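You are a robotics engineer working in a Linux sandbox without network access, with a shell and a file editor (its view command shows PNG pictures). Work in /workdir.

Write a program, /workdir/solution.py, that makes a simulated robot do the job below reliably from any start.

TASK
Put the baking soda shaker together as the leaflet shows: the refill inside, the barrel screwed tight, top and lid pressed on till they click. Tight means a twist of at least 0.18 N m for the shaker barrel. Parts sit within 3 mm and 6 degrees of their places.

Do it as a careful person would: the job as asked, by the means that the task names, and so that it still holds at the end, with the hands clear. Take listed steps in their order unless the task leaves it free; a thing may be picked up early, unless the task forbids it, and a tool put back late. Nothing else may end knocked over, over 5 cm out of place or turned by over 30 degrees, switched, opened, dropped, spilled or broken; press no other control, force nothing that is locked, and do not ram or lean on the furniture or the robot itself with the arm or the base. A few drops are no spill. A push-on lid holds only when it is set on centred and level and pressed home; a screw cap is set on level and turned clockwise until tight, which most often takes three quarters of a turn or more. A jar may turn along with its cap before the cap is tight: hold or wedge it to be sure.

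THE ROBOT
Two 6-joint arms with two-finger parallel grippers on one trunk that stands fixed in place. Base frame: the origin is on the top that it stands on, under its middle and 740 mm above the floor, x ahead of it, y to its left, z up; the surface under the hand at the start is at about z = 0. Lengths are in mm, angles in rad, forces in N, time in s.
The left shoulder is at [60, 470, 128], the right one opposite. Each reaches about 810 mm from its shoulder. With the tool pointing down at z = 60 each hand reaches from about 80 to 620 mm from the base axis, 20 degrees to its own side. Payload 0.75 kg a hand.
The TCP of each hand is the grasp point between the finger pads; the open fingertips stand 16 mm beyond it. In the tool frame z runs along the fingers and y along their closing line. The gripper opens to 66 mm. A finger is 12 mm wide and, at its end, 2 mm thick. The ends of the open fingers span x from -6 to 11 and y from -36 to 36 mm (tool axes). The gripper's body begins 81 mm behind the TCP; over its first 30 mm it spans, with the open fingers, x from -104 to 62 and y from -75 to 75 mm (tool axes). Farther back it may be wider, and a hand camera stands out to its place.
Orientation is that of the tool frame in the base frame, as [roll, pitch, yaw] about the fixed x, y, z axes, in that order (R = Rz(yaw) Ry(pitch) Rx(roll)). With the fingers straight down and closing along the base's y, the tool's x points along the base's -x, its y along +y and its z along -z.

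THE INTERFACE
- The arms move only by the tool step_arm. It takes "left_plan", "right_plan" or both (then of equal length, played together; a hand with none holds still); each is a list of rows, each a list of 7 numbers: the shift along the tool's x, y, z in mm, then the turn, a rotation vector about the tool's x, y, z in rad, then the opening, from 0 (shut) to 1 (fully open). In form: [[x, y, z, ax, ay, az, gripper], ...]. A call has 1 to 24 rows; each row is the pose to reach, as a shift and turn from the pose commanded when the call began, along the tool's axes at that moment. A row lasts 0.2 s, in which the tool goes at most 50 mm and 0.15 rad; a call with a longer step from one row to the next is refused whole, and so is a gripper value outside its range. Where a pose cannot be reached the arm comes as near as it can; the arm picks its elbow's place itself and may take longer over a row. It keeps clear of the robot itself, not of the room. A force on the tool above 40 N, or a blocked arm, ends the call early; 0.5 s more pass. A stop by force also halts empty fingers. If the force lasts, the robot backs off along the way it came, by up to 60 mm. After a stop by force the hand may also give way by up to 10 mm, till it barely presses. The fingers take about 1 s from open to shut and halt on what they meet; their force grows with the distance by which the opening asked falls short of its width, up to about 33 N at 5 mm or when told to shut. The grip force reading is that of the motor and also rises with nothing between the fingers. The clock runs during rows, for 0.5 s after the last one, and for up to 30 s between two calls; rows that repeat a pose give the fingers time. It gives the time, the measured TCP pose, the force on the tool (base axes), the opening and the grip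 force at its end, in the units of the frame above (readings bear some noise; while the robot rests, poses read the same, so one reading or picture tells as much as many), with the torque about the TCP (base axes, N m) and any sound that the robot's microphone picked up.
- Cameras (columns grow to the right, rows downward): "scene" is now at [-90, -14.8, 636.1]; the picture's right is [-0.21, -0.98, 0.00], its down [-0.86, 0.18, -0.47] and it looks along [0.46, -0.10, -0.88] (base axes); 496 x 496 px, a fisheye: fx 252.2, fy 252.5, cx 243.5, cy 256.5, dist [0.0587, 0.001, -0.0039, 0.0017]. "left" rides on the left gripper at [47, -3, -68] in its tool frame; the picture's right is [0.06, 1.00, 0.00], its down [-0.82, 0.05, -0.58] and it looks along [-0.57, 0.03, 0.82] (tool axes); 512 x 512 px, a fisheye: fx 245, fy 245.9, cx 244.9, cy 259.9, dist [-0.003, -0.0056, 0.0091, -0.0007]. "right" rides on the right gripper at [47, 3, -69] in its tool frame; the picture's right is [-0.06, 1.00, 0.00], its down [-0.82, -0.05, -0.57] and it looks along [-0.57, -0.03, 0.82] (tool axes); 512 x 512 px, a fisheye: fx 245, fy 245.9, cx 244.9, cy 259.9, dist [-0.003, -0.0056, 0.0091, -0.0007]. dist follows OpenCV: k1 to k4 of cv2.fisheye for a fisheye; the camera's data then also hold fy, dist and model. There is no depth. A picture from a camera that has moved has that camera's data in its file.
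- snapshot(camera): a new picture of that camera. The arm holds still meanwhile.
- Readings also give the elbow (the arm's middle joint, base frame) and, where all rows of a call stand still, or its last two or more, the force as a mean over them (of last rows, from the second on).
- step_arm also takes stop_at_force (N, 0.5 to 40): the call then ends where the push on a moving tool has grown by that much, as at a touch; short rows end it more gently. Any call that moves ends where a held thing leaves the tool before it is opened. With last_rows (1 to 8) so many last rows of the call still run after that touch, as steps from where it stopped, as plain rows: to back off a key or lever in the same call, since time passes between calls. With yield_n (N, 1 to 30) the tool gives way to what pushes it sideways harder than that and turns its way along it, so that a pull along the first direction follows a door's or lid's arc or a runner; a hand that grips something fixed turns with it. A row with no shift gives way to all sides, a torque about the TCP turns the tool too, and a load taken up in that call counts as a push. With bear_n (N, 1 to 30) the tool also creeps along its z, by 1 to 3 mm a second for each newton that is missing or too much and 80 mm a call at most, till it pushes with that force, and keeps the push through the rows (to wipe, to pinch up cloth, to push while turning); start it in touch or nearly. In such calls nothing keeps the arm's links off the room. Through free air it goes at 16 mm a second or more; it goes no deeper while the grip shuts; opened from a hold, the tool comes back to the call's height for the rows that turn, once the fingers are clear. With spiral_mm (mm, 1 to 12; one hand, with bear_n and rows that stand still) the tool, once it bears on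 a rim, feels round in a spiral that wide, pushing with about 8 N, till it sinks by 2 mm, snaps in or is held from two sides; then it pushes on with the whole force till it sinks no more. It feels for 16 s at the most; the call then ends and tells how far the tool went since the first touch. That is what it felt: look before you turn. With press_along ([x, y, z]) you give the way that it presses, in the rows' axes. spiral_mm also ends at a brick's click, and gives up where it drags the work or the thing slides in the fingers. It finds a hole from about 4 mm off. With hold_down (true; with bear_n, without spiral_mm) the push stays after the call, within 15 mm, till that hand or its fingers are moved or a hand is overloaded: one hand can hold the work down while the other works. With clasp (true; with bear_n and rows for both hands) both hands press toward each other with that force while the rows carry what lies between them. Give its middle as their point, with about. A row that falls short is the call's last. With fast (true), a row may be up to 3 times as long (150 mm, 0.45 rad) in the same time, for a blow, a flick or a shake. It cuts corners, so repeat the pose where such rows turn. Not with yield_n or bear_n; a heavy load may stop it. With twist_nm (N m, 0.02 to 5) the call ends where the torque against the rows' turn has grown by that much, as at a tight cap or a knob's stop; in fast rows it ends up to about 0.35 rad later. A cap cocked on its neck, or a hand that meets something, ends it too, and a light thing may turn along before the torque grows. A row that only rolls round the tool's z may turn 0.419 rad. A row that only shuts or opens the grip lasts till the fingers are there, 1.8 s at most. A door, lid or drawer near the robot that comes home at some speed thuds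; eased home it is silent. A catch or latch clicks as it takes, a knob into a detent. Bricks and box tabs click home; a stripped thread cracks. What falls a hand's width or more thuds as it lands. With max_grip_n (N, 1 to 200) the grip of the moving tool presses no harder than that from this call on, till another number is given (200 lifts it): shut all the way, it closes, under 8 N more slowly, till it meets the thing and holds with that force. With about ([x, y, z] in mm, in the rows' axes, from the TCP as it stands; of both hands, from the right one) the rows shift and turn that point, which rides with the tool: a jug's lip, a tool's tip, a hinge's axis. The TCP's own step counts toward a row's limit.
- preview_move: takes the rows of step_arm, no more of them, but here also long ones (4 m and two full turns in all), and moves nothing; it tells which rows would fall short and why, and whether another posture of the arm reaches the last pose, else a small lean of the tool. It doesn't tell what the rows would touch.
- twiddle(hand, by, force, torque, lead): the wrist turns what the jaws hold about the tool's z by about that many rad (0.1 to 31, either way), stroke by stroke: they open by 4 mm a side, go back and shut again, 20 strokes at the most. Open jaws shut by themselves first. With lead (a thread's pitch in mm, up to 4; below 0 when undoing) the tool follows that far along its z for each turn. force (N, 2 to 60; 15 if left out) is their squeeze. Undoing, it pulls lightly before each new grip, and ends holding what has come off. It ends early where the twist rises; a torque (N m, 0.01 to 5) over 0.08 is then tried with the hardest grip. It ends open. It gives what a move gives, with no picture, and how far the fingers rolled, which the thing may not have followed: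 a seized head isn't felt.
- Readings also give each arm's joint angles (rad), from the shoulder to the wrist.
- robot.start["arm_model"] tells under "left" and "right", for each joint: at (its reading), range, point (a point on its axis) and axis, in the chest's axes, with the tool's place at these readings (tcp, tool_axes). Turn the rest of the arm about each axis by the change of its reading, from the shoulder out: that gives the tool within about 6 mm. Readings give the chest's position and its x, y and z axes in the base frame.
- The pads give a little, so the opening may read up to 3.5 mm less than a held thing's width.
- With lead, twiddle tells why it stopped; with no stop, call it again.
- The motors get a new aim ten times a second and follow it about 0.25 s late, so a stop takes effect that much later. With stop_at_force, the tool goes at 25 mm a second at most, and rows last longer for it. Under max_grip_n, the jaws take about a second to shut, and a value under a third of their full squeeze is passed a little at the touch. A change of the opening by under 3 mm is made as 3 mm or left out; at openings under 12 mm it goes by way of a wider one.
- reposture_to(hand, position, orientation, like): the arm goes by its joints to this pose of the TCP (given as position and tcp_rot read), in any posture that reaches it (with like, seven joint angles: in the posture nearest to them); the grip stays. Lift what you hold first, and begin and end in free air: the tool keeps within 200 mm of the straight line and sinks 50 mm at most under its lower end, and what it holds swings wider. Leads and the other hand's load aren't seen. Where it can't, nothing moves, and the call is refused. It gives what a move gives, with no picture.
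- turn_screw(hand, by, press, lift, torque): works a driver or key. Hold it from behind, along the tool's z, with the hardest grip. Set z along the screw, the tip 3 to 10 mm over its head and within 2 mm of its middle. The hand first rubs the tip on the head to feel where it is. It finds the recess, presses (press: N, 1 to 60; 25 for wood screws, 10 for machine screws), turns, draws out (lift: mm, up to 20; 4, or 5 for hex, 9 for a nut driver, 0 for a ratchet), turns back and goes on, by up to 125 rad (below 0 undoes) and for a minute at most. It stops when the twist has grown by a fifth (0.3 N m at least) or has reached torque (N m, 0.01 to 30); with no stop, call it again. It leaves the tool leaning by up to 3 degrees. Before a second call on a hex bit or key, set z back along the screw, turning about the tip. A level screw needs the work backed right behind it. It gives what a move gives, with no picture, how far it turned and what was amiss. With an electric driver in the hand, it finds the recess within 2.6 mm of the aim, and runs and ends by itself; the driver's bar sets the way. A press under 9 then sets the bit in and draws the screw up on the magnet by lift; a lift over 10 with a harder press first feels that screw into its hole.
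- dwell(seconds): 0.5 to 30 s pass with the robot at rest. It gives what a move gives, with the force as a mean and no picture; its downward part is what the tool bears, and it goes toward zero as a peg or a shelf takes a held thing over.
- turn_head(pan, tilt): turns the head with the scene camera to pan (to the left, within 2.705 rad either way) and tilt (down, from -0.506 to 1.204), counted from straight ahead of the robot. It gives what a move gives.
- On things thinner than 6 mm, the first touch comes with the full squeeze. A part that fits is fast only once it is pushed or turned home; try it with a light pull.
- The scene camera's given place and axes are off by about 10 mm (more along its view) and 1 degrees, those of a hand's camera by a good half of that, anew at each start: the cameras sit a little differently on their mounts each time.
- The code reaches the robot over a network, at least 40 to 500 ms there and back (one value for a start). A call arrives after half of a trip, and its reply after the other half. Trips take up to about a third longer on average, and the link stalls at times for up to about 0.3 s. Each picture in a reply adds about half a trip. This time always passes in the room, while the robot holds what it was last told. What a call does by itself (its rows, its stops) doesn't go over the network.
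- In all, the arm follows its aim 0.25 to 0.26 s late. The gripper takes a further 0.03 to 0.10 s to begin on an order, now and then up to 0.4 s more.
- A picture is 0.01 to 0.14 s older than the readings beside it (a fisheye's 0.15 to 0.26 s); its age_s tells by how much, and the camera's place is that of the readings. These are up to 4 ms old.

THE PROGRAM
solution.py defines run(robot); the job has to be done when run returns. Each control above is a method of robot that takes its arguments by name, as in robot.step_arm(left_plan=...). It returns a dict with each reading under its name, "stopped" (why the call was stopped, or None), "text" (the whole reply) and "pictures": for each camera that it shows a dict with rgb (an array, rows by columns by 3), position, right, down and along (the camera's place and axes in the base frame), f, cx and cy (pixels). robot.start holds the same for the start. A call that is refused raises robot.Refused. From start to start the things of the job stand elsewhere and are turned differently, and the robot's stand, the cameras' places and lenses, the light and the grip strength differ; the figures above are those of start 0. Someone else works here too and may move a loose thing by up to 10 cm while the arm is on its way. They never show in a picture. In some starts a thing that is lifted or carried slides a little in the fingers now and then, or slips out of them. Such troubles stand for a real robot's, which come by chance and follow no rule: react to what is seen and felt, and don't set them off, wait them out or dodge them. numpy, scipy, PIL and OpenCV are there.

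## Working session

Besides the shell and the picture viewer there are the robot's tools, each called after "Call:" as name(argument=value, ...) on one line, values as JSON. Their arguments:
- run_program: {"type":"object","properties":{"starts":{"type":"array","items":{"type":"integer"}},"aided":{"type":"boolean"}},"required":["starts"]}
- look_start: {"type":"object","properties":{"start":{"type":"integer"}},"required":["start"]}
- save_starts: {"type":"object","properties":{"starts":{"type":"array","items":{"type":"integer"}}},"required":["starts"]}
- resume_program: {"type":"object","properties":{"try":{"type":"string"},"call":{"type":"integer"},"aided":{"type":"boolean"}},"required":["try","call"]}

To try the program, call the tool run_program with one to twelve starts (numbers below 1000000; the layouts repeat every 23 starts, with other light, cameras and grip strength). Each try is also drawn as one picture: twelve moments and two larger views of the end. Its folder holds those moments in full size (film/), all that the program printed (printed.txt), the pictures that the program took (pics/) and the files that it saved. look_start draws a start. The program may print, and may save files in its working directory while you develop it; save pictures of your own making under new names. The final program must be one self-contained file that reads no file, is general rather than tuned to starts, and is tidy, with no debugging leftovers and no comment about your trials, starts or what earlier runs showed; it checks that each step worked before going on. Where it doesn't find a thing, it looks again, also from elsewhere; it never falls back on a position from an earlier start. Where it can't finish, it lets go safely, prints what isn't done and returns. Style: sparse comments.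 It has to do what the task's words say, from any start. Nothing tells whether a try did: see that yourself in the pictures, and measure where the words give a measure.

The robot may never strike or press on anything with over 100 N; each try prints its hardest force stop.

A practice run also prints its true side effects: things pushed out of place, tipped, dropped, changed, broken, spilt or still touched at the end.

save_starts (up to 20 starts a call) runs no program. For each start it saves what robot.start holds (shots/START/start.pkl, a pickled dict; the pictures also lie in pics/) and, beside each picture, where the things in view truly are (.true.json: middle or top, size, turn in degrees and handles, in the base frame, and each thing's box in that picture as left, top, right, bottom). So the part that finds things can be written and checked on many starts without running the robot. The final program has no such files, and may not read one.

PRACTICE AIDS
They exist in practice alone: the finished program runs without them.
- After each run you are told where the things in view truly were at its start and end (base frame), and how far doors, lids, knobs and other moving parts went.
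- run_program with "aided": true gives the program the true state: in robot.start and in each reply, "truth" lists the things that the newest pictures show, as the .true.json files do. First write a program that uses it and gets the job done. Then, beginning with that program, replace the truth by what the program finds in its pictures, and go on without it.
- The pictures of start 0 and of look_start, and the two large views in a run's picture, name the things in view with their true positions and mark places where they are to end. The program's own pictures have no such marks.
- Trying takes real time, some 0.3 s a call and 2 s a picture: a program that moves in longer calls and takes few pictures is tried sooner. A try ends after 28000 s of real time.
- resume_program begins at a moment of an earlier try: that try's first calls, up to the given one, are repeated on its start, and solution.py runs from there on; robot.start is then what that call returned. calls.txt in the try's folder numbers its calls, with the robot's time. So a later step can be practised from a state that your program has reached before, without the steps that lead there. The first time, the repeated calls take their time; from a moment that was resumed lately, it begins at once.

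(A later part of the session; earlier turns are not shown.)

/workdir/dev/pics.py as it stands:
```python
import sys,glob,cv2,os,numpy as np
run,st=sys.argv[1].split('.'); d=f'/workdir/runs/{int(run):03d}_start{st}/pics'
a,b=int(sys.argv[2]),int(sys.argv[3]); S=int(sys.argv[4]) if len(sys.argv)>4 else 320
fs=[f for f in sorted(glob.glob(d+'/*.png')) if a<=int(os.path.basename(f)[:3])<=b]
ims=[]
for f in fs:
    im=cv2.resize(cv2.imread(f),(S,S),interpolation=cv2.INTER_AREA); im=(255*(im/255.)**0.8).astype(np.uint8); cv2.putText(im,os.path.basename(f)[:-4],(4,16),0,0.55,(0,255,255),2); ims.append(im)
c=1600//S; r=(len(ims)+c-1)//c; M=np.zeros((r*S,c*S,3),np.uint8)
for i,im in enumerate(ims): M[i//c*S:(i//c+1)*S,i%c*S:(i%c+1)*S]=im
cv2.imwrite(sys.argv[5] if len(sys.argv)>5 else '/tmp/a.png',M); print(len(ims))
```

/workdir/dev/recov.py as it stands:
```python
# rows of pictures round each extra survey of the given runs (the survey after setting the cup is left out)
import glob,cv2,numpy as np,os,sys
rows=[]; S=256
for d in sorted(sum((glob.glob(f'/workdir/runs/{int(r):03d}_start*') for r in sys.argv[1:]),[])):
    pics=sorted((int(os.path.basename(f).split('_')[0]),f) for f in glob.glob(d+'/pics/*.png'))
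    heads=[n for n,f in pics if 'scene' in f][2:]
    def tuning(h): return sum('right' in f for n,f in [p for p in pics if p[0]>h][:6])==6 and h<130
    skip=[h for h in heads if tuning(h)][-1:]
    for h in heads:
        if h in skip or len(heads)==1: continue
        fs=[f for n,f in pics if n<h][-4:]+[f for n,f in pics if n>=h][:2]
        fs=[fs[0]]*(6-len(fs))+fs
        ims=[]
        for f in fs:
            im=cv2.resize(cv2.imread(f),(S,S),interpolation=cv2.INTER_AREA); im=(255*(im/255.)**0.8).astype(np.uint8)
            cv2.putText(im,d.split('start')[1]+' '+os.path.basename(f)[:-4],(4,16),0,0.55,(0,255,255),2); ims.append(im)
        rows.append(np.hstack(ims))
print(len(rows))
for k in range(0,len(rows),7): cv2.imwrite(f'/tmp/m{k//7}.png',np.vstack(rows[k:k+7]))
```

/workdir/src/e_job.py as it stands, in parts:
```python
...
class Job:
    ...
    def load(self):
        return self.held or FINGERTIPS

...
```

Call:
run_program(starts=[174,175,176,177,178,179,180,181,182,183,184,185], aided=false)

```text
start 174: the program ran to its end; ended at 626 s after 447 calls; force stops 0; side effects: none; picture: runs/080_start174/film.png
truly, at the start (base frame, mm): shaker cup middle [137.0, 156.0, 34.0], turned 2.0 degrees; baking soda refill middle [215.0, 370.0, 50.0], turned -179.0 degrees; shaker seal middle [251.0, 240.0, 13.0], turned 112.0 degrees; grip band middle [112.0, 55.0, 14.0], turned 138.0 degrees; lump sieve middle [156.0, -179.0, 14.0], turned 80.0 degrees; shaker barrel middle [150.0, 260.0, 35.0], turned 169.0 degrees; sprinkler top middle [211.0, -293.0, 25.0], turned 142.0 degrees; shaker lid middle [299.0, -3.0, 15.0], turned -142.0 degrees; shaker board middle [370.0, 30.0, 5.0], turned -90.0 degrees; shaker leaflet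 middle [677.0, 30.0, 133.0], turned -90.0 degrees
truly, at the end (base frame, mm): shaker cup middle [242.0, -3.0, 38.0], turned 81.0 degrees; baking soda refill middle [242.0, -3.0, 55.0], turned -129.0 degrees; shaker seal middle [242.0, -2.0, 53.0], turned 179.0 degrees; grip band middle [241.0, -3.0, 84.0], turned -19.0 degrees; lump sieve middle [242.0, -3.0, 115.0], turned 39.0 degrees; shaker barrel middle [242.0, -3.0, 86.0], turned 2.0 degrees; sprinkler top middle [242.0, -3.0, 119.0], turned 57.0 degrees; shaker lid middle [242.0, -3.0, 133.0], turned 117.0 degrees

start 175: the program ran to its end; ended at 746 s after 496 calls; force stops 0; side effects: none; picture: runs/080_start175/film.png
truly, at the start (base frame, mm): shaker cup middle [140.0, -233.0, 34.0], turned 19.0 degrees; baking soda refill middle [303.0, 105.0, 50.0], turned 51.0 degrees; shaker seal middle [306.0, 300.0, 13.0], turned 27.0 degrees; grip band middle [275.0, -363.0, 23.0], turned -64.0 degrees; lump sieve middle [190.0, 50.0, 17.0], turned 137.0 degrees; shaker barrel middle [150.0, 143.0, 35.0], turned -4.0 degrees; sprinkler top middle [249.0, -243.0, 25.0], turned -105.0 degrees; shaker lid middle [252.0, -104.0, 15.0], turned -154.0 degrees; shaker board middle [370.0, 30.0, 5.0], turned -90.0 degrees; shaker leaflet middle [680.0, 47.0, 133.0], turned -90.0 degrees
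truly, at the end (base frame, mm): shaker cup middle [213.0, 9.0, 38.0], turned -148.0 degrees; shaker seal middle [213.0, 9.0, 53.0], turned 26.0 degrees; grip band middle [213.0, 9.0, 84.0], turned -122.0 degrees; lump sieve middle [213.0, 9.0, 115.0], turned -160.0 degrees; shaker barrel middle [213.0, 9.0, 86.0], turned -40.0 degrees; sprinkler top middle [213.0, 9.0, 119.0], turned -178.0 degrees; shaker lid middle [213.0, 9.0, 133.0], turned 161.0 degrees

start 176: the program ran to its end; ended at 696 s after 456 calls; force stops 0; side effects: none; picture: runs/080_start176/film.png
truly, at the start (base frame, mm): shaker cup middle [224.0, -26.0, 38.0], turned -8.0 degrees; baking soda refill middle [164.0, 124.0, 50.0], turned 166.0 degrees; shaker seal middle [233.0, 221.0, 13.0], turned 3.0 degrees; grip band middle [129.0, -95.0, 19.0], turned -116.0 degrees; lump sieve middle [289.0, 81.0, 17.0], turned -63.0 degrees; shaker barrel middle [117.0, 48.0, 29.0], turned -89.0 degrees; sprinkler top middle [303.0, -375.0, 25.0], turned 165.0 degrees; shaker lid middle [185.0, -312.0, 15.0], turned -66.0 degrees; shaker board middle [356.0, 8.0, 5.0], turned -91.0 degrees; shaker leaflet middle [677.0, 30.0, 133.0], turned -90.0 degrees
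truly, at the end (base frame, mm): shaker cup middle [232.0, 3.0, 38.0], turned -3.0 degrees; shaker seal middle [232.0, 3.0, 53.0], turned 94.0 degrees; grip band middle [232.0, 2.0, 84.0], turned -147.0 degrees; lump sieve middle [232.0, 2.0, 115.0], turned 26.0 degrees; shaker barrel middle [232.0, 3.0, 86.0], turned -57.0 degrees; sprinkler top middle [232.0, 3.0, 119.0], turned 110.0 degrees; shaker lid middle [232.0, 3.0, 133.0], turned -149.0 degrees

start 177: the program ran to its end; ended at 592 s after 425 calls; force stops 0; side effects: none; picture: runs/080_start177/film.png
truly, at the start (base frame, mm): shaker cup middle [220.0, -106.0, 38.0], turned 123.0 degrees; baking soda refill middle [318.0, -165.0, 50.0], turned 141.0 degrees; shaker seal middle [239.0, 242.0, 13.0], turned -96.0 degrees; grip band middle [230.0, -200.0, 23.0], turned -90.0 degrees; lump sieve middle [20.0, -143.0, 8.0], turned 169.0 degrees; shaker barrel middle [152.0, 153.0, 36.0], turned -51.0 degrees; sprinkler top middle [263.0, -291.0, 25.0], turned 75.0 degrees; shaker lid middle [177.0, 45.0, 15.0], turned 154.0 degrees; shaker board middle [370.0, -70.0, 5.0], turned -90.0 degrees
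truly, at the end (base frame, mm): shaker cup middle [214.0, 3.0, 38.0], turned 116.0 degrees; shaker seal middle [214.0, 4.0, 53.0], turned -26.0 degrees; grip band middle [214.0, 3.0, 84.0], turned -163.0 degrees; shaker barrel middle [214.0, 3.0, 86.0], turned -32.0 degrees; sprinkler top middle [214.0, 3.0, 119.0], turned 4.0 degrees; shaker lid middle [214.0, 3.0, 133.0], turned -55.0 degrees

start 178: the program ran to its end; ended at 640 s after 426 calls; force stops 0; side effects: none; picture: runs/080_start178/film.png
truly, at the start (base frame, mm): shaker cup middle [297.0, 128.0, 38.0], turned -170.0 degrees; baking soda refill middle [201.0, 96.0, 50.0], turned 71.0 degrees; shaker seal middle [207.0, 324.0, 13.0], turned 52.0 degrees; grip band middle [218.0, -153.0, 23.0], turned -114.0 degrees; lump sieve middle [40.0, -102.0, 8.0], turned -148.0 degrees; shaker barrel middle [311.0, 405.0, 38.0], turned 20.0 degrees; sprinkler top middle [293.0, -356.0, 25.0], turned 36.0 degrees; shaker lid middle [139.0, -66.0, 12.0], turned -157.0 degrees; shaker board middle [358.0, 10.0, 5.0], turned -90.0 degrees; shaker leaflet middle [677.0, 30.0, 133.0], turned -90.0 degrees
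truly, at the end (base frame, mm): shaker cup middle [262.0, -1.0, 38.0], turned 168.0 degrees; baking soda refill middle [262.0, -1.0, 55.0], turned 168.0 degrees; shaker seal middle [262.0, 0.0, 53.0], turned 121.0 degrees; grip band middle [262.0, -1.0, 84.0], turned 147.0 degrees; lump sieve middle [263.0, -2.0, 115.0], turned 93.0 degrees; shaker barrel middle [262.0, -1.0, 86.0], turned -47.0 degrees; sprinkler top middle [262.0, -1.0, 119.0], turned -25.0 degrees; shaker lid middle [262.0, -1.0, 133.0], turned 166.0 degrees

start 179: the program ran to its end; ended at 543 s after 423 calls; force stops 0; side effects: none; picture: runs/080_start179/film.png
truly, at the start (base frame, mm): shaker cup middle [222.0, 163.0, 38.0], turned 91.0 degrees; baking soda refill middle [168.0, 19.0, 50.0], turned 116.0 degrees; shaker seal middle [313.0, 143.0, 13.0], turned 119.0 degrees; grip band middle [284.0, -58.0, 23.0], turned 113.0 degrees; lump sieve middle [302.0, -148.0, 17.0], turned 133.0 degrees; shaker barrel middle [146.0, 246.0, 36.0], turned -86.0 degrees; sprinkler top middle [304.0, -329.0, 25.0], turned -77.0 degrees; shaker lid middle [53.0, -125.0, 6.0], turned 11.0 degrees; shaker board middle [360.0, 38.0, 5.0], turned -91.0 degrees; shaker leaflet middle [677.0, 30.0, 133.0], turned -90.0 degrees
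truly, at the end (base frame, mm): shaker cup middle [197.0, -3.0, 38.0], turned 73.0 degrees; baking soda refill middle [196.0, -2.0, 55.0], turned -140.0 degrees; shaker seal middle [197.0, -2.0, 53.0], turned -160.0 degrees; grip band middle [197.0, -3.0, 84.0], turned 28.0 degrees; lump sieve middle [197.0, -3.0, 115.0], turned 47.0 degrees; shaker barrel middle [197.0, -3.0, 86.0], turned -64.0 degrees; sprinkler top middle [197.0, -3.0, 119.0], turned -135.0 degrees; shaker lid middle [197.0, -3.0, 133.0], turned -53.0 degrees

start 180: the program ran to its end; ended at 659 s after 421 calls; force stops 0; side effects: none; picture: runs/080_start180/film.png
truly, at the start (base frame, mm): shaker cup middle [254.0, 125.0, 38.0], turned 15.0 degrees; baking soda refill middle [256.0, 251.0, 50.0], turned 135.0 degrees; shaker seal middle [306.0, 396.0, 13.0], turned -92.0 degrees; grip band middle [280.0, 0.0, 23.0], turned -22.0 degrees; lump sieve middle [197.0, -228.0, 17.0], turned 31.0 degrees; shaker barrel middle [218.0, 374.0, 38.0], turned -32.0 degrees; sprinkler top middle [298.0, -173.0, 25.0], turned 11.0 degrees; shaker lid middle [109.0, 76.0, 6.0], turned -167.0 degrees; shaker board middle [357.0, 84.0, 5.0], turned -92.0 degrees; shaker leaflet middle [677.0, 80.0, 133.0], turned -90.0 degrees
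truly, at the end (base frame, mm): shaker cup middle [221.0, -8.0, 38.0], turned 5.0 degrees; shaker seal middle [221.0, -7.0, 53.0], turned 84.0 degrees; grip band middle [221.0, -8.0, 84.0], turned 81.0 degrees; shaker barrel middle [221.0, -8.0, 86.0], turned 21.0 degrees; sprinkler top middle [221.0, -8.0, 119.0], turned -71.0 degrees; shaker lid middle [221.0, -8.0, 133.0], turned -165.0 degrees

start 181: the program ran to its end; ended at 680 s after 538 calls; force stops 0; side effects: none; picture: runs/080_start181/film.png
truly, at the start (base frame, mm): shaker cup middle [172.0, 140.0, 38.0], turned 76.0 degrees; baking soda refill middle [89.0, 265.0, 21.0], turned 85.0 degrees; shaker seal middle [311.0, 191.0, 13.0], turned 84.0 degrees; grip band middle [250.0, 27.0, 23.0], turned -111.0 degrees; lump sieve middle [309.0, -159.0, 17.0], turned -78.0 degrees; shaker barrel middle [254.0, 344.0, 38.0], turned -141.0 degrees; sprinkler top middle [285.0, -310.0, 25.0], turned 76.0 degrees; shaker lid middle [158.0, 55.0, 13.0], turned 174.0 degrees; shaker board middle [370.0, 30.0, 5.0], turned -90.0 degrees; shaker leaflet middle [677.0, 30.0, 133.0], turned -90.0 degrees
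truly, at the end (base frame, mm): shaker cup middle [286.0, -2.0, 38.0], turned 11.0 degrees; shaker seal middle [286.0, -1.0, 53.0], turned 171.0 degrees; grip band middle [286.0, -1.0, 84.0], turned -10.0 degrees; shaker barrel middle [286.0, -2.0, 86.0], turned -81.0 degrees; sprinkler top middle [286.0, -2.0, 119.0], turned 0.0 degrees; shaker lid middle [286.0, -2.0, 133.0], turned -152.0 degrees

start 182: the program ran to its end; ended at 721 s after 452 calls; force stops 0; side effects: none; picture: runs/080_start182/film.png
truly, at the start (base frame, mm): shaker cup middle [153.0, 47.0, 36.0], turned 31.0 degrees; baking soda refill middle [289.0, 354.0, 50.0], turned -165.0 degrees; shaker seal middle [103.0, 169.0, 4.0], turned 29.0 degrees; grip band middle [212.0, -82.0, 23.0], turned -179.0 degrees; lump sieve middle [309.0, 151.0, 17.0], turned -129.0 degrees; shaker barrel middle [257.0, 263.0, 38.0], turned 25.0 degrees; sprinkler top middle [178.0, -212.0, 25.0], turned -10.0 degrees; shaker lid middle [319.0, -199.0, 15.0], turned 97.0 degrees; shaker board middle [370.0, 30.0, 5.0], turned -90.0 degrees; shaker leaflet middle [677.0, 30.0, 133.0], turned -90.0 degrees
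truly, at the end (base frame, mm): shaker cup middle [212.0, -3.0, 38.0], turned -56.0 degrees; shaker seal middle [212.0, -3.0, 53.0], turned 131.0 degrees; grip band middle [212.0, -4.0, 84.0], turned 80.0 degrees; lump sieve middle [212.0, -3.0, 115.0], turned -49.0 degrees; shaker barrel middle [212.0, -3.0, 86.0], turned 89.0 degrees; sprinkler top middle [212.0, -3.0, 119.0], turned -108.0 degrees; shaker lid middle [212.0, -3.0, 133.0], turned 21.0 degrees

start 183: the program ran to its end; ended at 672 s after 460 calls; force stops 0; side effects: none; picture: runs/080_start183/film.png
truly, at the start (base frame, mm): shaker cup middle [310.0, -209.0, 38.0], turned -104.0 degrees; baking soda refill middle [15.0, 157.0, 41.0], turned 10.0 degrees; shaker seal middle [269.0, 186.0, 13.0], turned 155.0 degrees; grip band middle [199.0, -343.0, 23.0], turned 96.0 degrees; lump sieve middle [310.0, -110.0, 17.0], turned -161.0 degrees; shaker barrel middle [296.0, 25.0, 38.0], turned -14.0 degrees; sprinkler top middle [145.0, -186.0, 21.0], turned 24.0 degrees; shaker lid middle [147.0, 2.0, 11.0], turned -160.0 degrees; shaker board middle [370.0, -20.0, 5.0], turned -90.0 degrees; shaker leaflet middle [677.0, -20.0, 133.0], turned -90.0 degrees
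truly, at the end (base frame, mm): shaker cup middle [214.0, 1.0, 38.0], turned -110.0 degrees; shaker seal middle [214.0, 2.0, 53.0], turned -141.0 degrees; grip band middle [214.0, 0.0, 84.0], turned 19.0 degrees; shaker barrel middle [214.0, 1.0, 86.0], turned 20.0 degrees; sprinkler top middle [214.0, 1.0, 119.0], turned 12.0 degrees; shaker lid middle [214.0, 1.0, 133.0], turned -136.0 degrees

start 184: the program ran to its end; ended at 764 s after 574 calls; force stops 0; side effects: none; picture: runs/080_start184/film.png
truly, at the start (base frame, mm): shaker cup middle [171.0, 228.0, 38.0], turned 101.0 degrees; baking soda refill middle [218.0, -161.0, 50.0], turned 105.0 degrees; shaker seal middle [297.0, 363.0, 13.0], turned 167.0 degrees; grip band middle [147.0, -49.0, 20.0], turned 49.0 degrees; lump sieve middle [314.0, 83.0, 17.0], turned 38.0 degrees; shaker barrel middle [130.0, 107.0, 29.0], turned -39.0 degrees; sprinkler top middle [225.0, -271.0, 25.0], turned 156.0 degrees; shaker lid middle [142.0, -140.0, 11.0], turned -18.0 degrees
truly, at the end (base frame, mm): shaker cup middle [210.0, -7.0, 38.0], turned 14.0 degrees; baking soda refill middle [210.0, -7.0, 55.0], turned 6.0 degrees; shaker seal middle [211.0, -8.0, 53.0], turned -145.0 degrees; grip band middle [211.0, -8.0, 84.0], turned 14.0 degrees; lump sieve middle [211.0, -8.0, 115.0], turned 124.0 degrees; shaker barrel middle [210.0, -7.0, 86.0], turned -15.0 degrees; sprinkler top middle [210.0, -7.0, 119.0], turned 73.0 degrees; shaker lid middle [210.0, -7.0, 133.0], turned 131.0 degrees

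start 185: the program ran to its end; ended at 760 s after 445 calls; force stops 0; side effects: none; picture: runs/080_start185/film.png
truly, at the start (base frame, mm): shaker cup middle [321.0, -17.0, 38.0], turned 39.0 degrees; baking soda refill middle [215.0, -13.0, 50.0], turned 127.0 degrees; shaker seal middle [332.0, 158.0, 13.0], turned -112.0 degrees; grip band middle [267.0, -166.0, 23.0], turned 76.0 degrees; lump sieve middle [322.0, -361.0, 17.0], turned 162.0 degrees; shaker barrel middle [147.0, 170.0, 35.0], turned -142.0 degrees; sprinkler top middle [19.0, -189.0, 16.0], turned -14.0 degrees; shaker lid middle [107.0, -14.0, 6.0], turned -90.0 degrees; shaker board middle [370.0, -70.0, 5.0], turned -90.0 degrees; shaker leaflet middle [677.0, -70.0, 133.0], turned -90.0 degrees
truly, at the end (base frame, mm): shaker cup middle [242.0, 7.0, 38.0], turned 49.0 degrees; shaker seal middle [242.0, 7.0, 53.0], turned -31.0 degrees; grip band middle [242.0, 6.0, 84.0], turned -14.0 degrees; shaker barrel middle [242.0, 7.0, 86.0], turned -111.0 degrees; sprinkler top middle [242.0, 7.0, 119.0], turned -147.0 degrees; shaker lid middle [242.0, 7.0, 133.0], turned 1.0 degrees
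```

```bash
cd /workdir; wc -c runs/080_*/printed.txt | tail -13; rm -f /tmp/m?.png; python3 dev/recov.py 80
cat > /tmp/inside.py <<'E'
import glob,cv2,numpy as np,os,sys,json
rows=[];S=200
for d in sorted(glob.glob(f'/workdir/runs/{int(sys.argv[1]):03d}_start*')):
    side=[]
    for f in sorted(glob.glob(d+'/pics/*.png')):
        if 'scene' in f: continue
        j=json.load(open(f[:-4]+'.json')); side.append((f,np.array(j['position'])))
    last=side[-1][1]
    # side views after each step: camera about 120 mm from the shaker's axis, roll 0
    picks=[f for (f,p) in side if abs(p[0]-last[0])<25 and abs(abs(p[1])-abs(last[1]))<25 and p[2]>150]
    picks=picks[-8:]; picks=[picks[0]]*(8-len(picks))+picks
    ims=[]
    for f in picks:
        im=cv2.imread(f)[90:390,100:400]; im=cv2.resize(im,(S,S),interpolation=cv2.INTER_AREA); im=(255*(im/255.)**0.8).astype(np.uint8)
        cv2.putText(im,d.split('start')[1]+' '+os.path.basename(f)[:3],(4,14),0,0.5,(0,255,255),2); ims.append(im)
    rows.append(np.hstack(ims))
cv2.imwrite('/tmp/i0.png',np.vstack(rows[:6])); cv2.imwrite('/tmp/i1.png',np.vstack(rows[6:]))
E
python3 /tmp/inside.py 80; ls /tmp/m?.png /tmp/i?.png
```

```text
0 runs/080_start174/printed.txt
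0 runs/080_start175/printed.txt
0 runs/080_start176/printed.txt
0 runs/080_start177/printed.txt
0 runs/080_start178/printed.txt
0 runs/080_start179/printed.txt
0 runs/080_start180/printed.txt
0 runs/080_start181/printed.txt
0 runs/080_start182/printed.txt
0 runs/080_start183/printed.txt
0 runs/080_start184/printed.txt
0 runs/080_start185/printed.txt
0 total
12
/tmp/i0.png
/tmp/i1.png
/tmp/m0.png
/tmp/m1.png
```

View /tmp/i0.png

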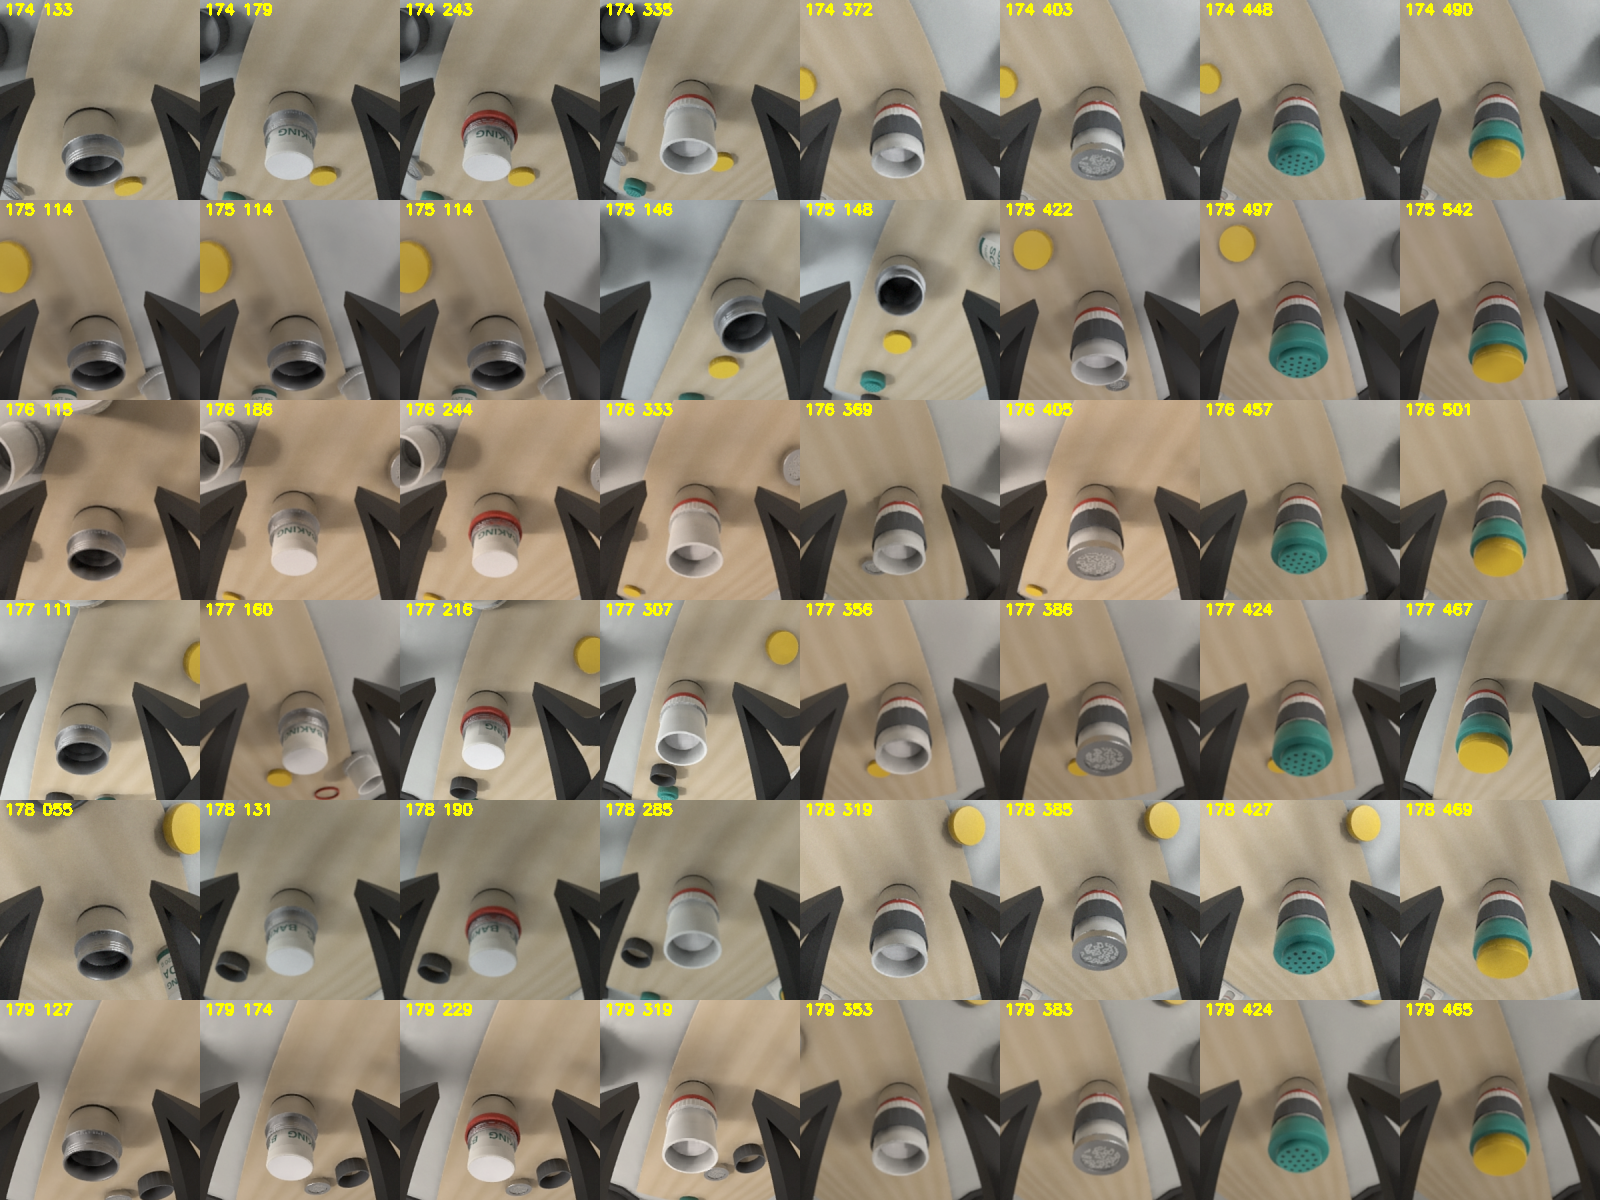

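View /tmp/m0.png

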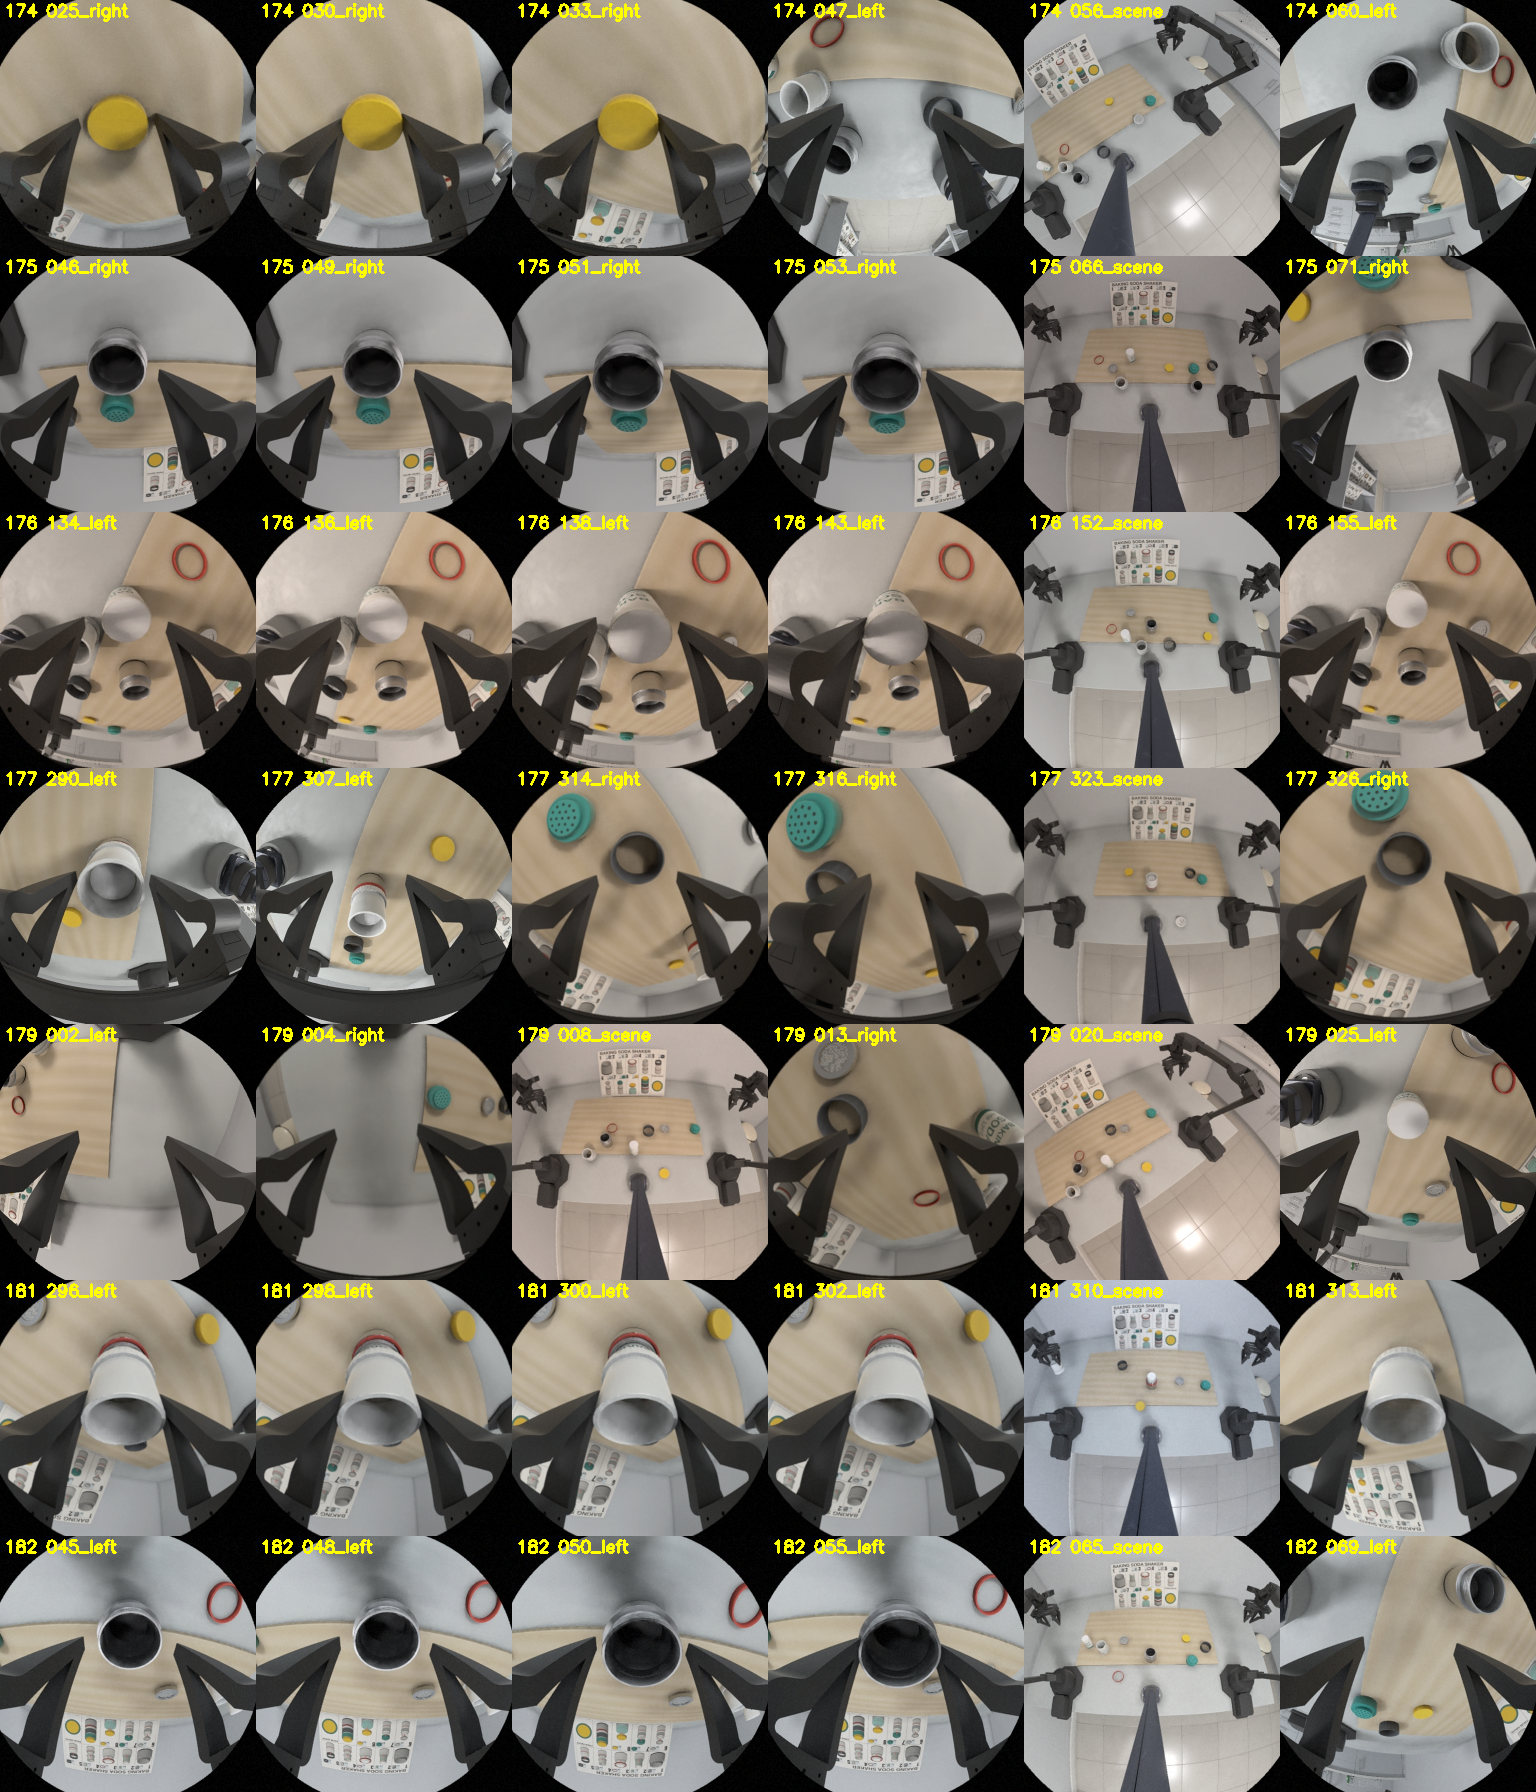

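View /tmp/m1.png

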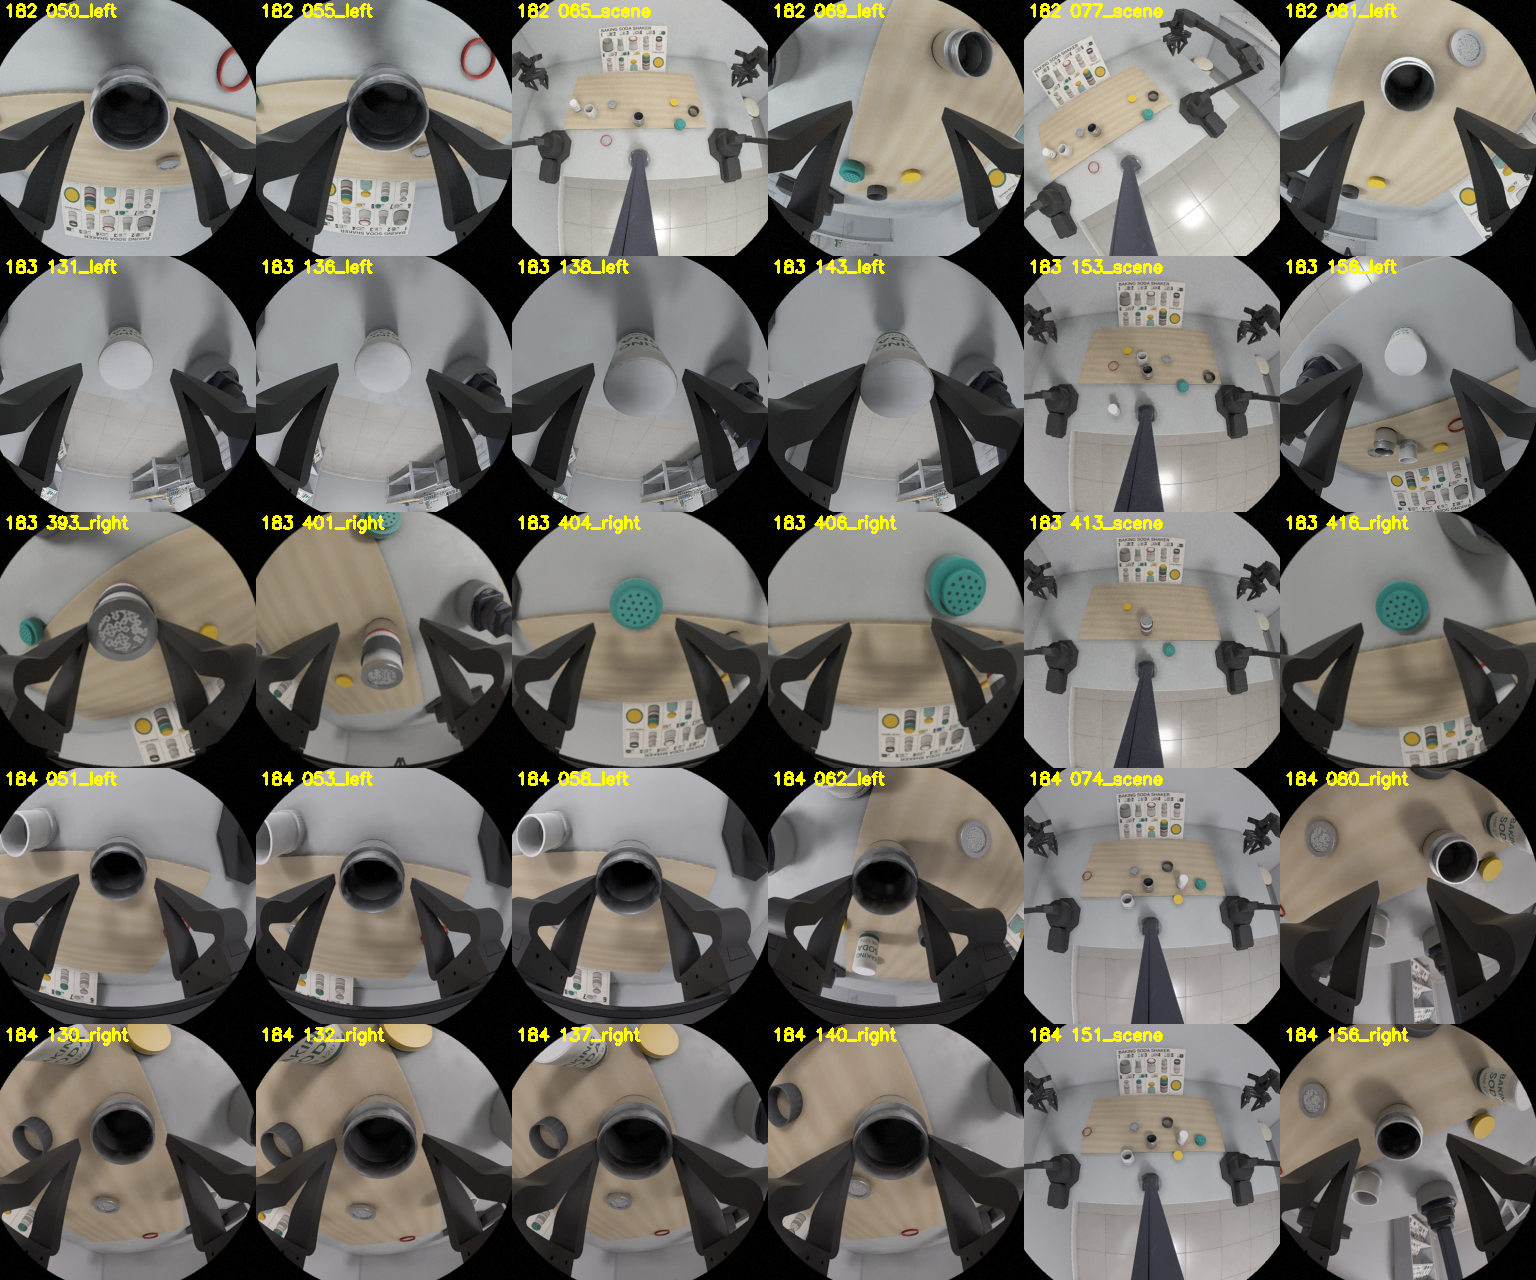

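View /tmp/i1.png

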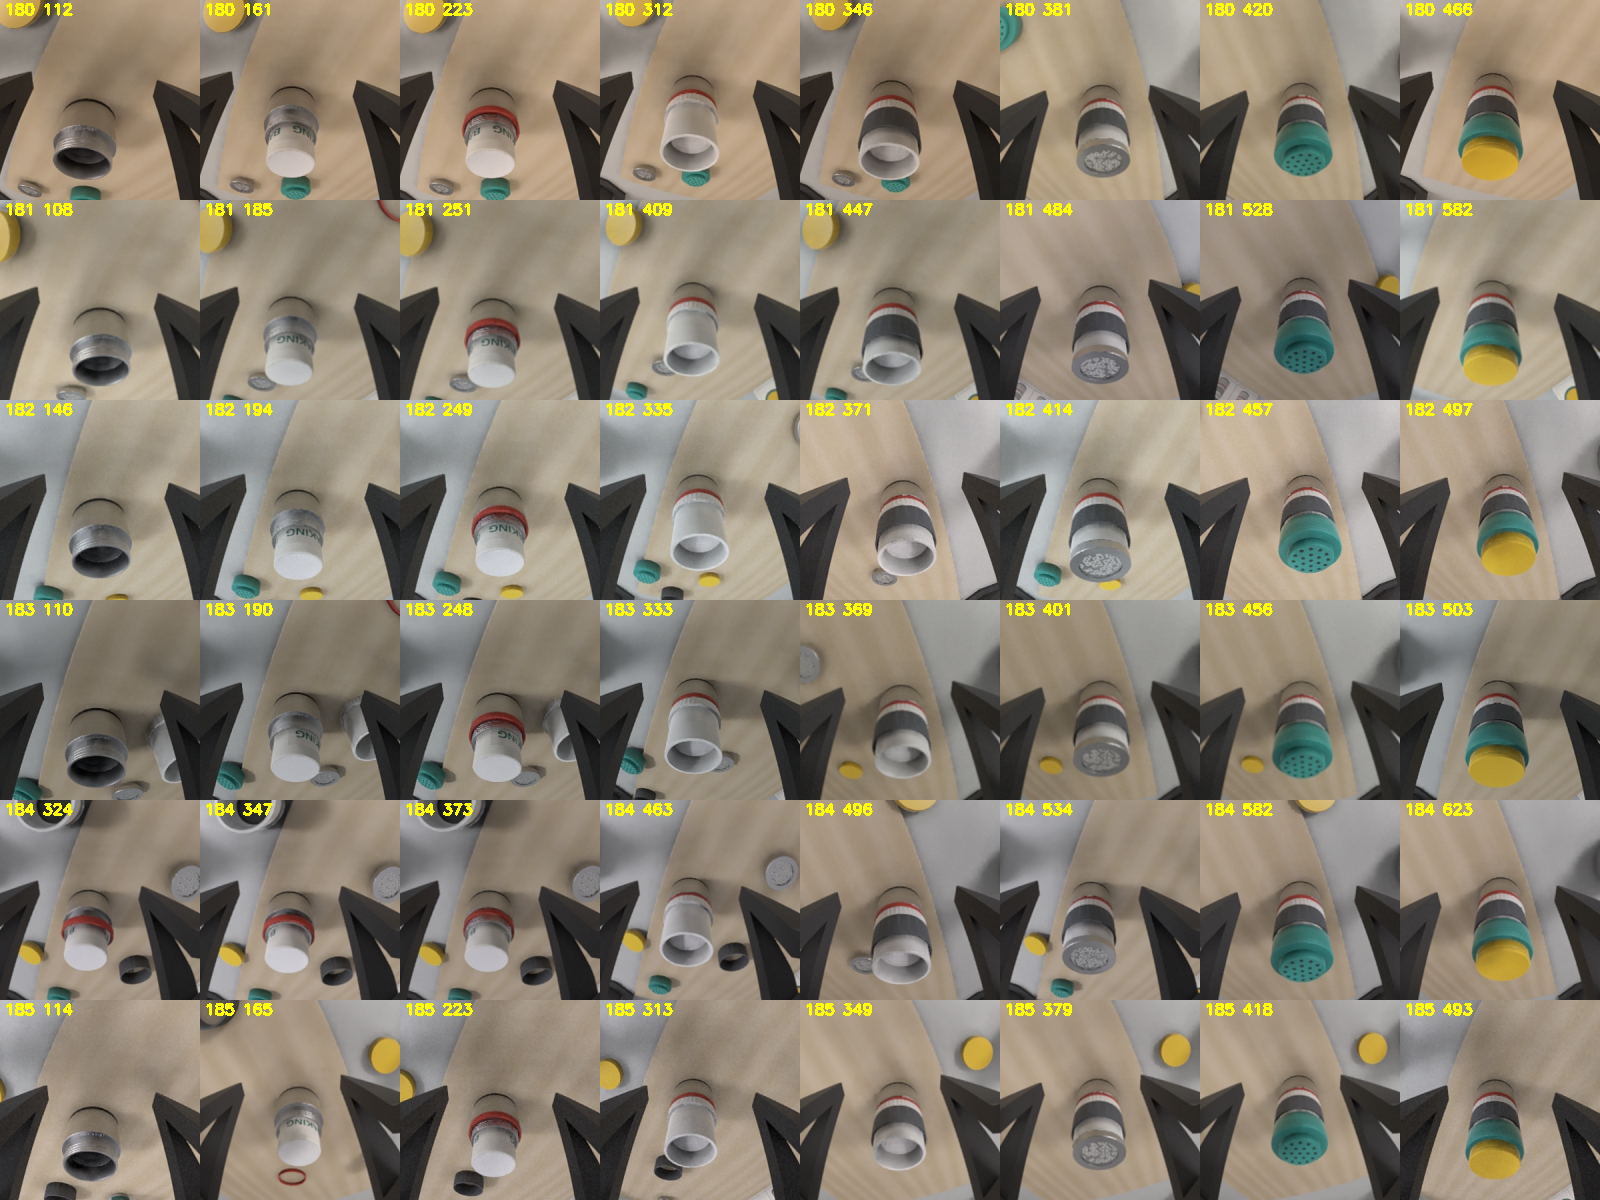

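```bash
cd /workdir; python3 dev/pics.py 80.181 268 304 320 /tmp/a.png
```

```text
16
```

View /tmp/a.png

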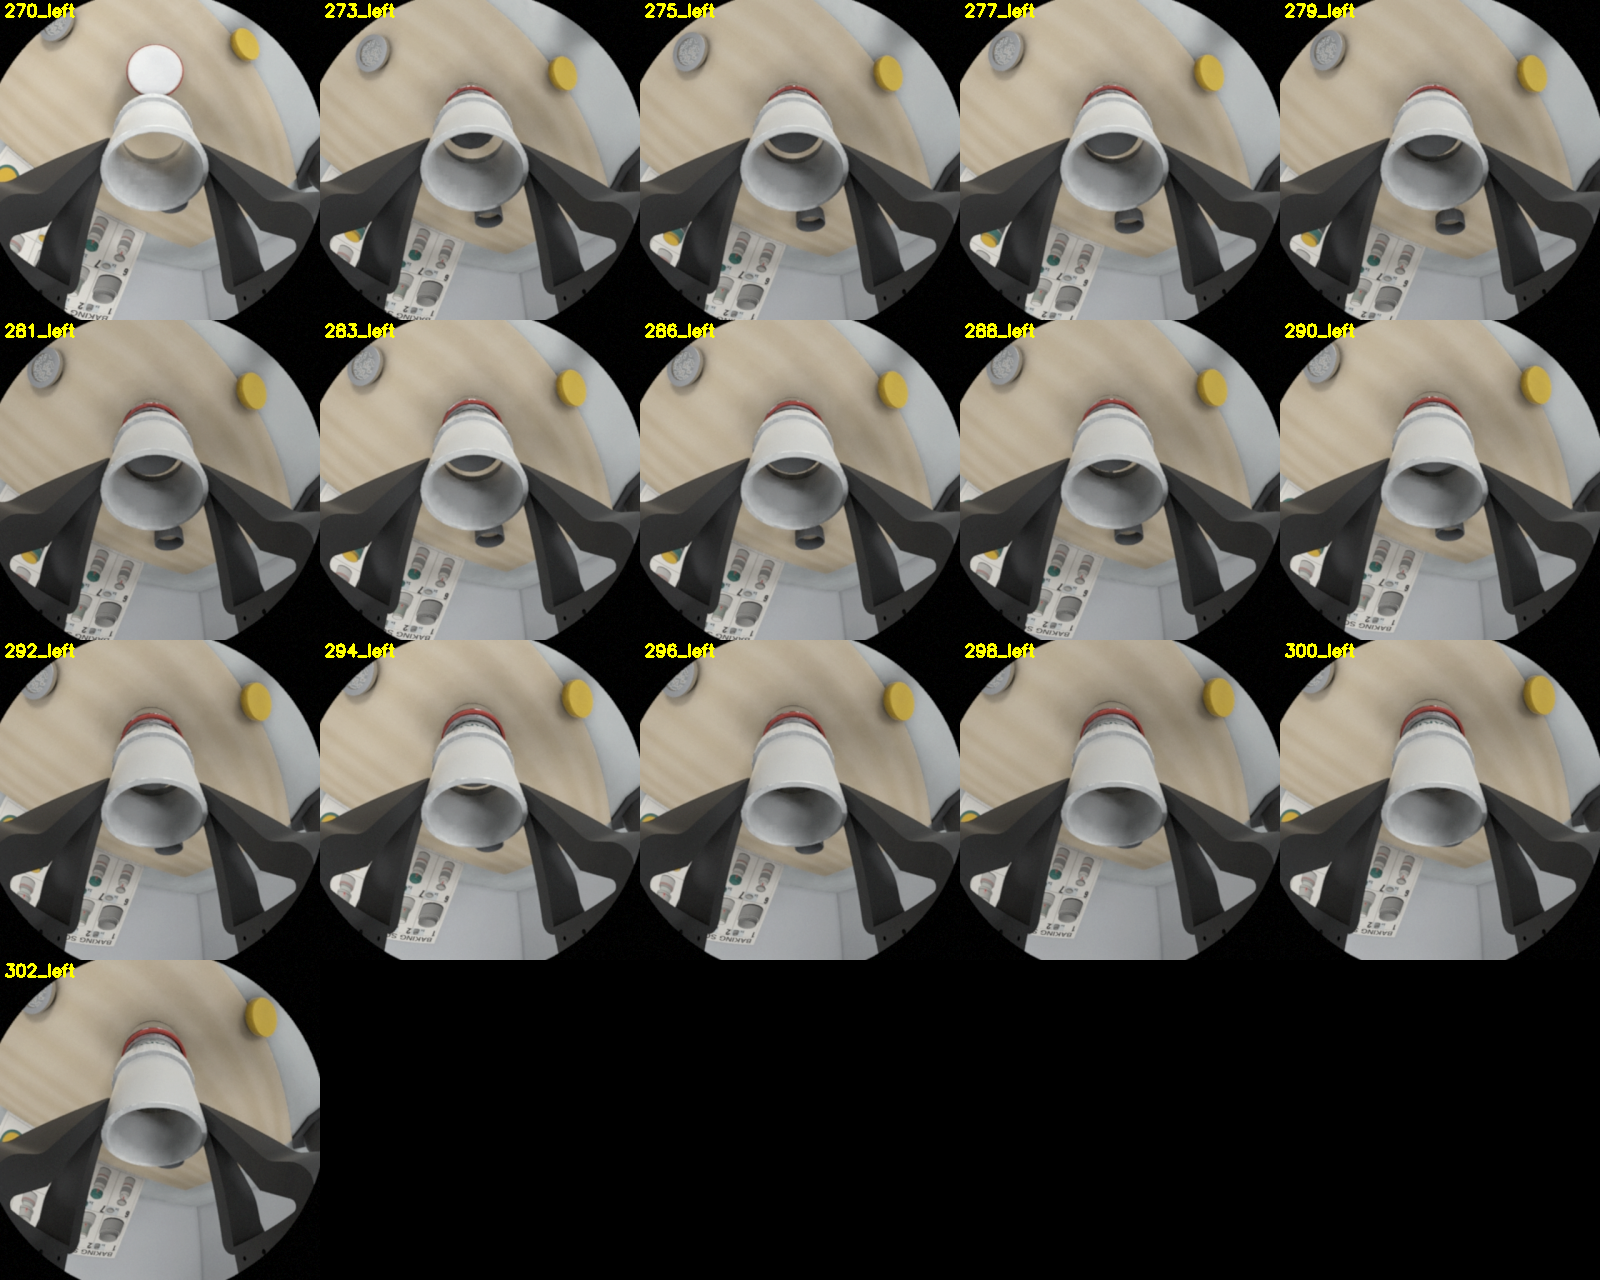

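```bash
cd /workdir && diff solution.py dev/solution_final72.py && diff solution.py runs/080_start185/solution.py && echo "solution.py = the tested build" && python3 -m py_compile solution.py && grep -n "open(\|truth\|pickle\|imwrite\|np.load\|print(" solution.py; awk 'length>120' solution.py | wc -l; rm -rf __pycache__
```

```text
solution.py = the tested build
1755:        print(f'Stopped: {error}. Not done: {", ".join(todo) or "parking the hand"}.')
0
```

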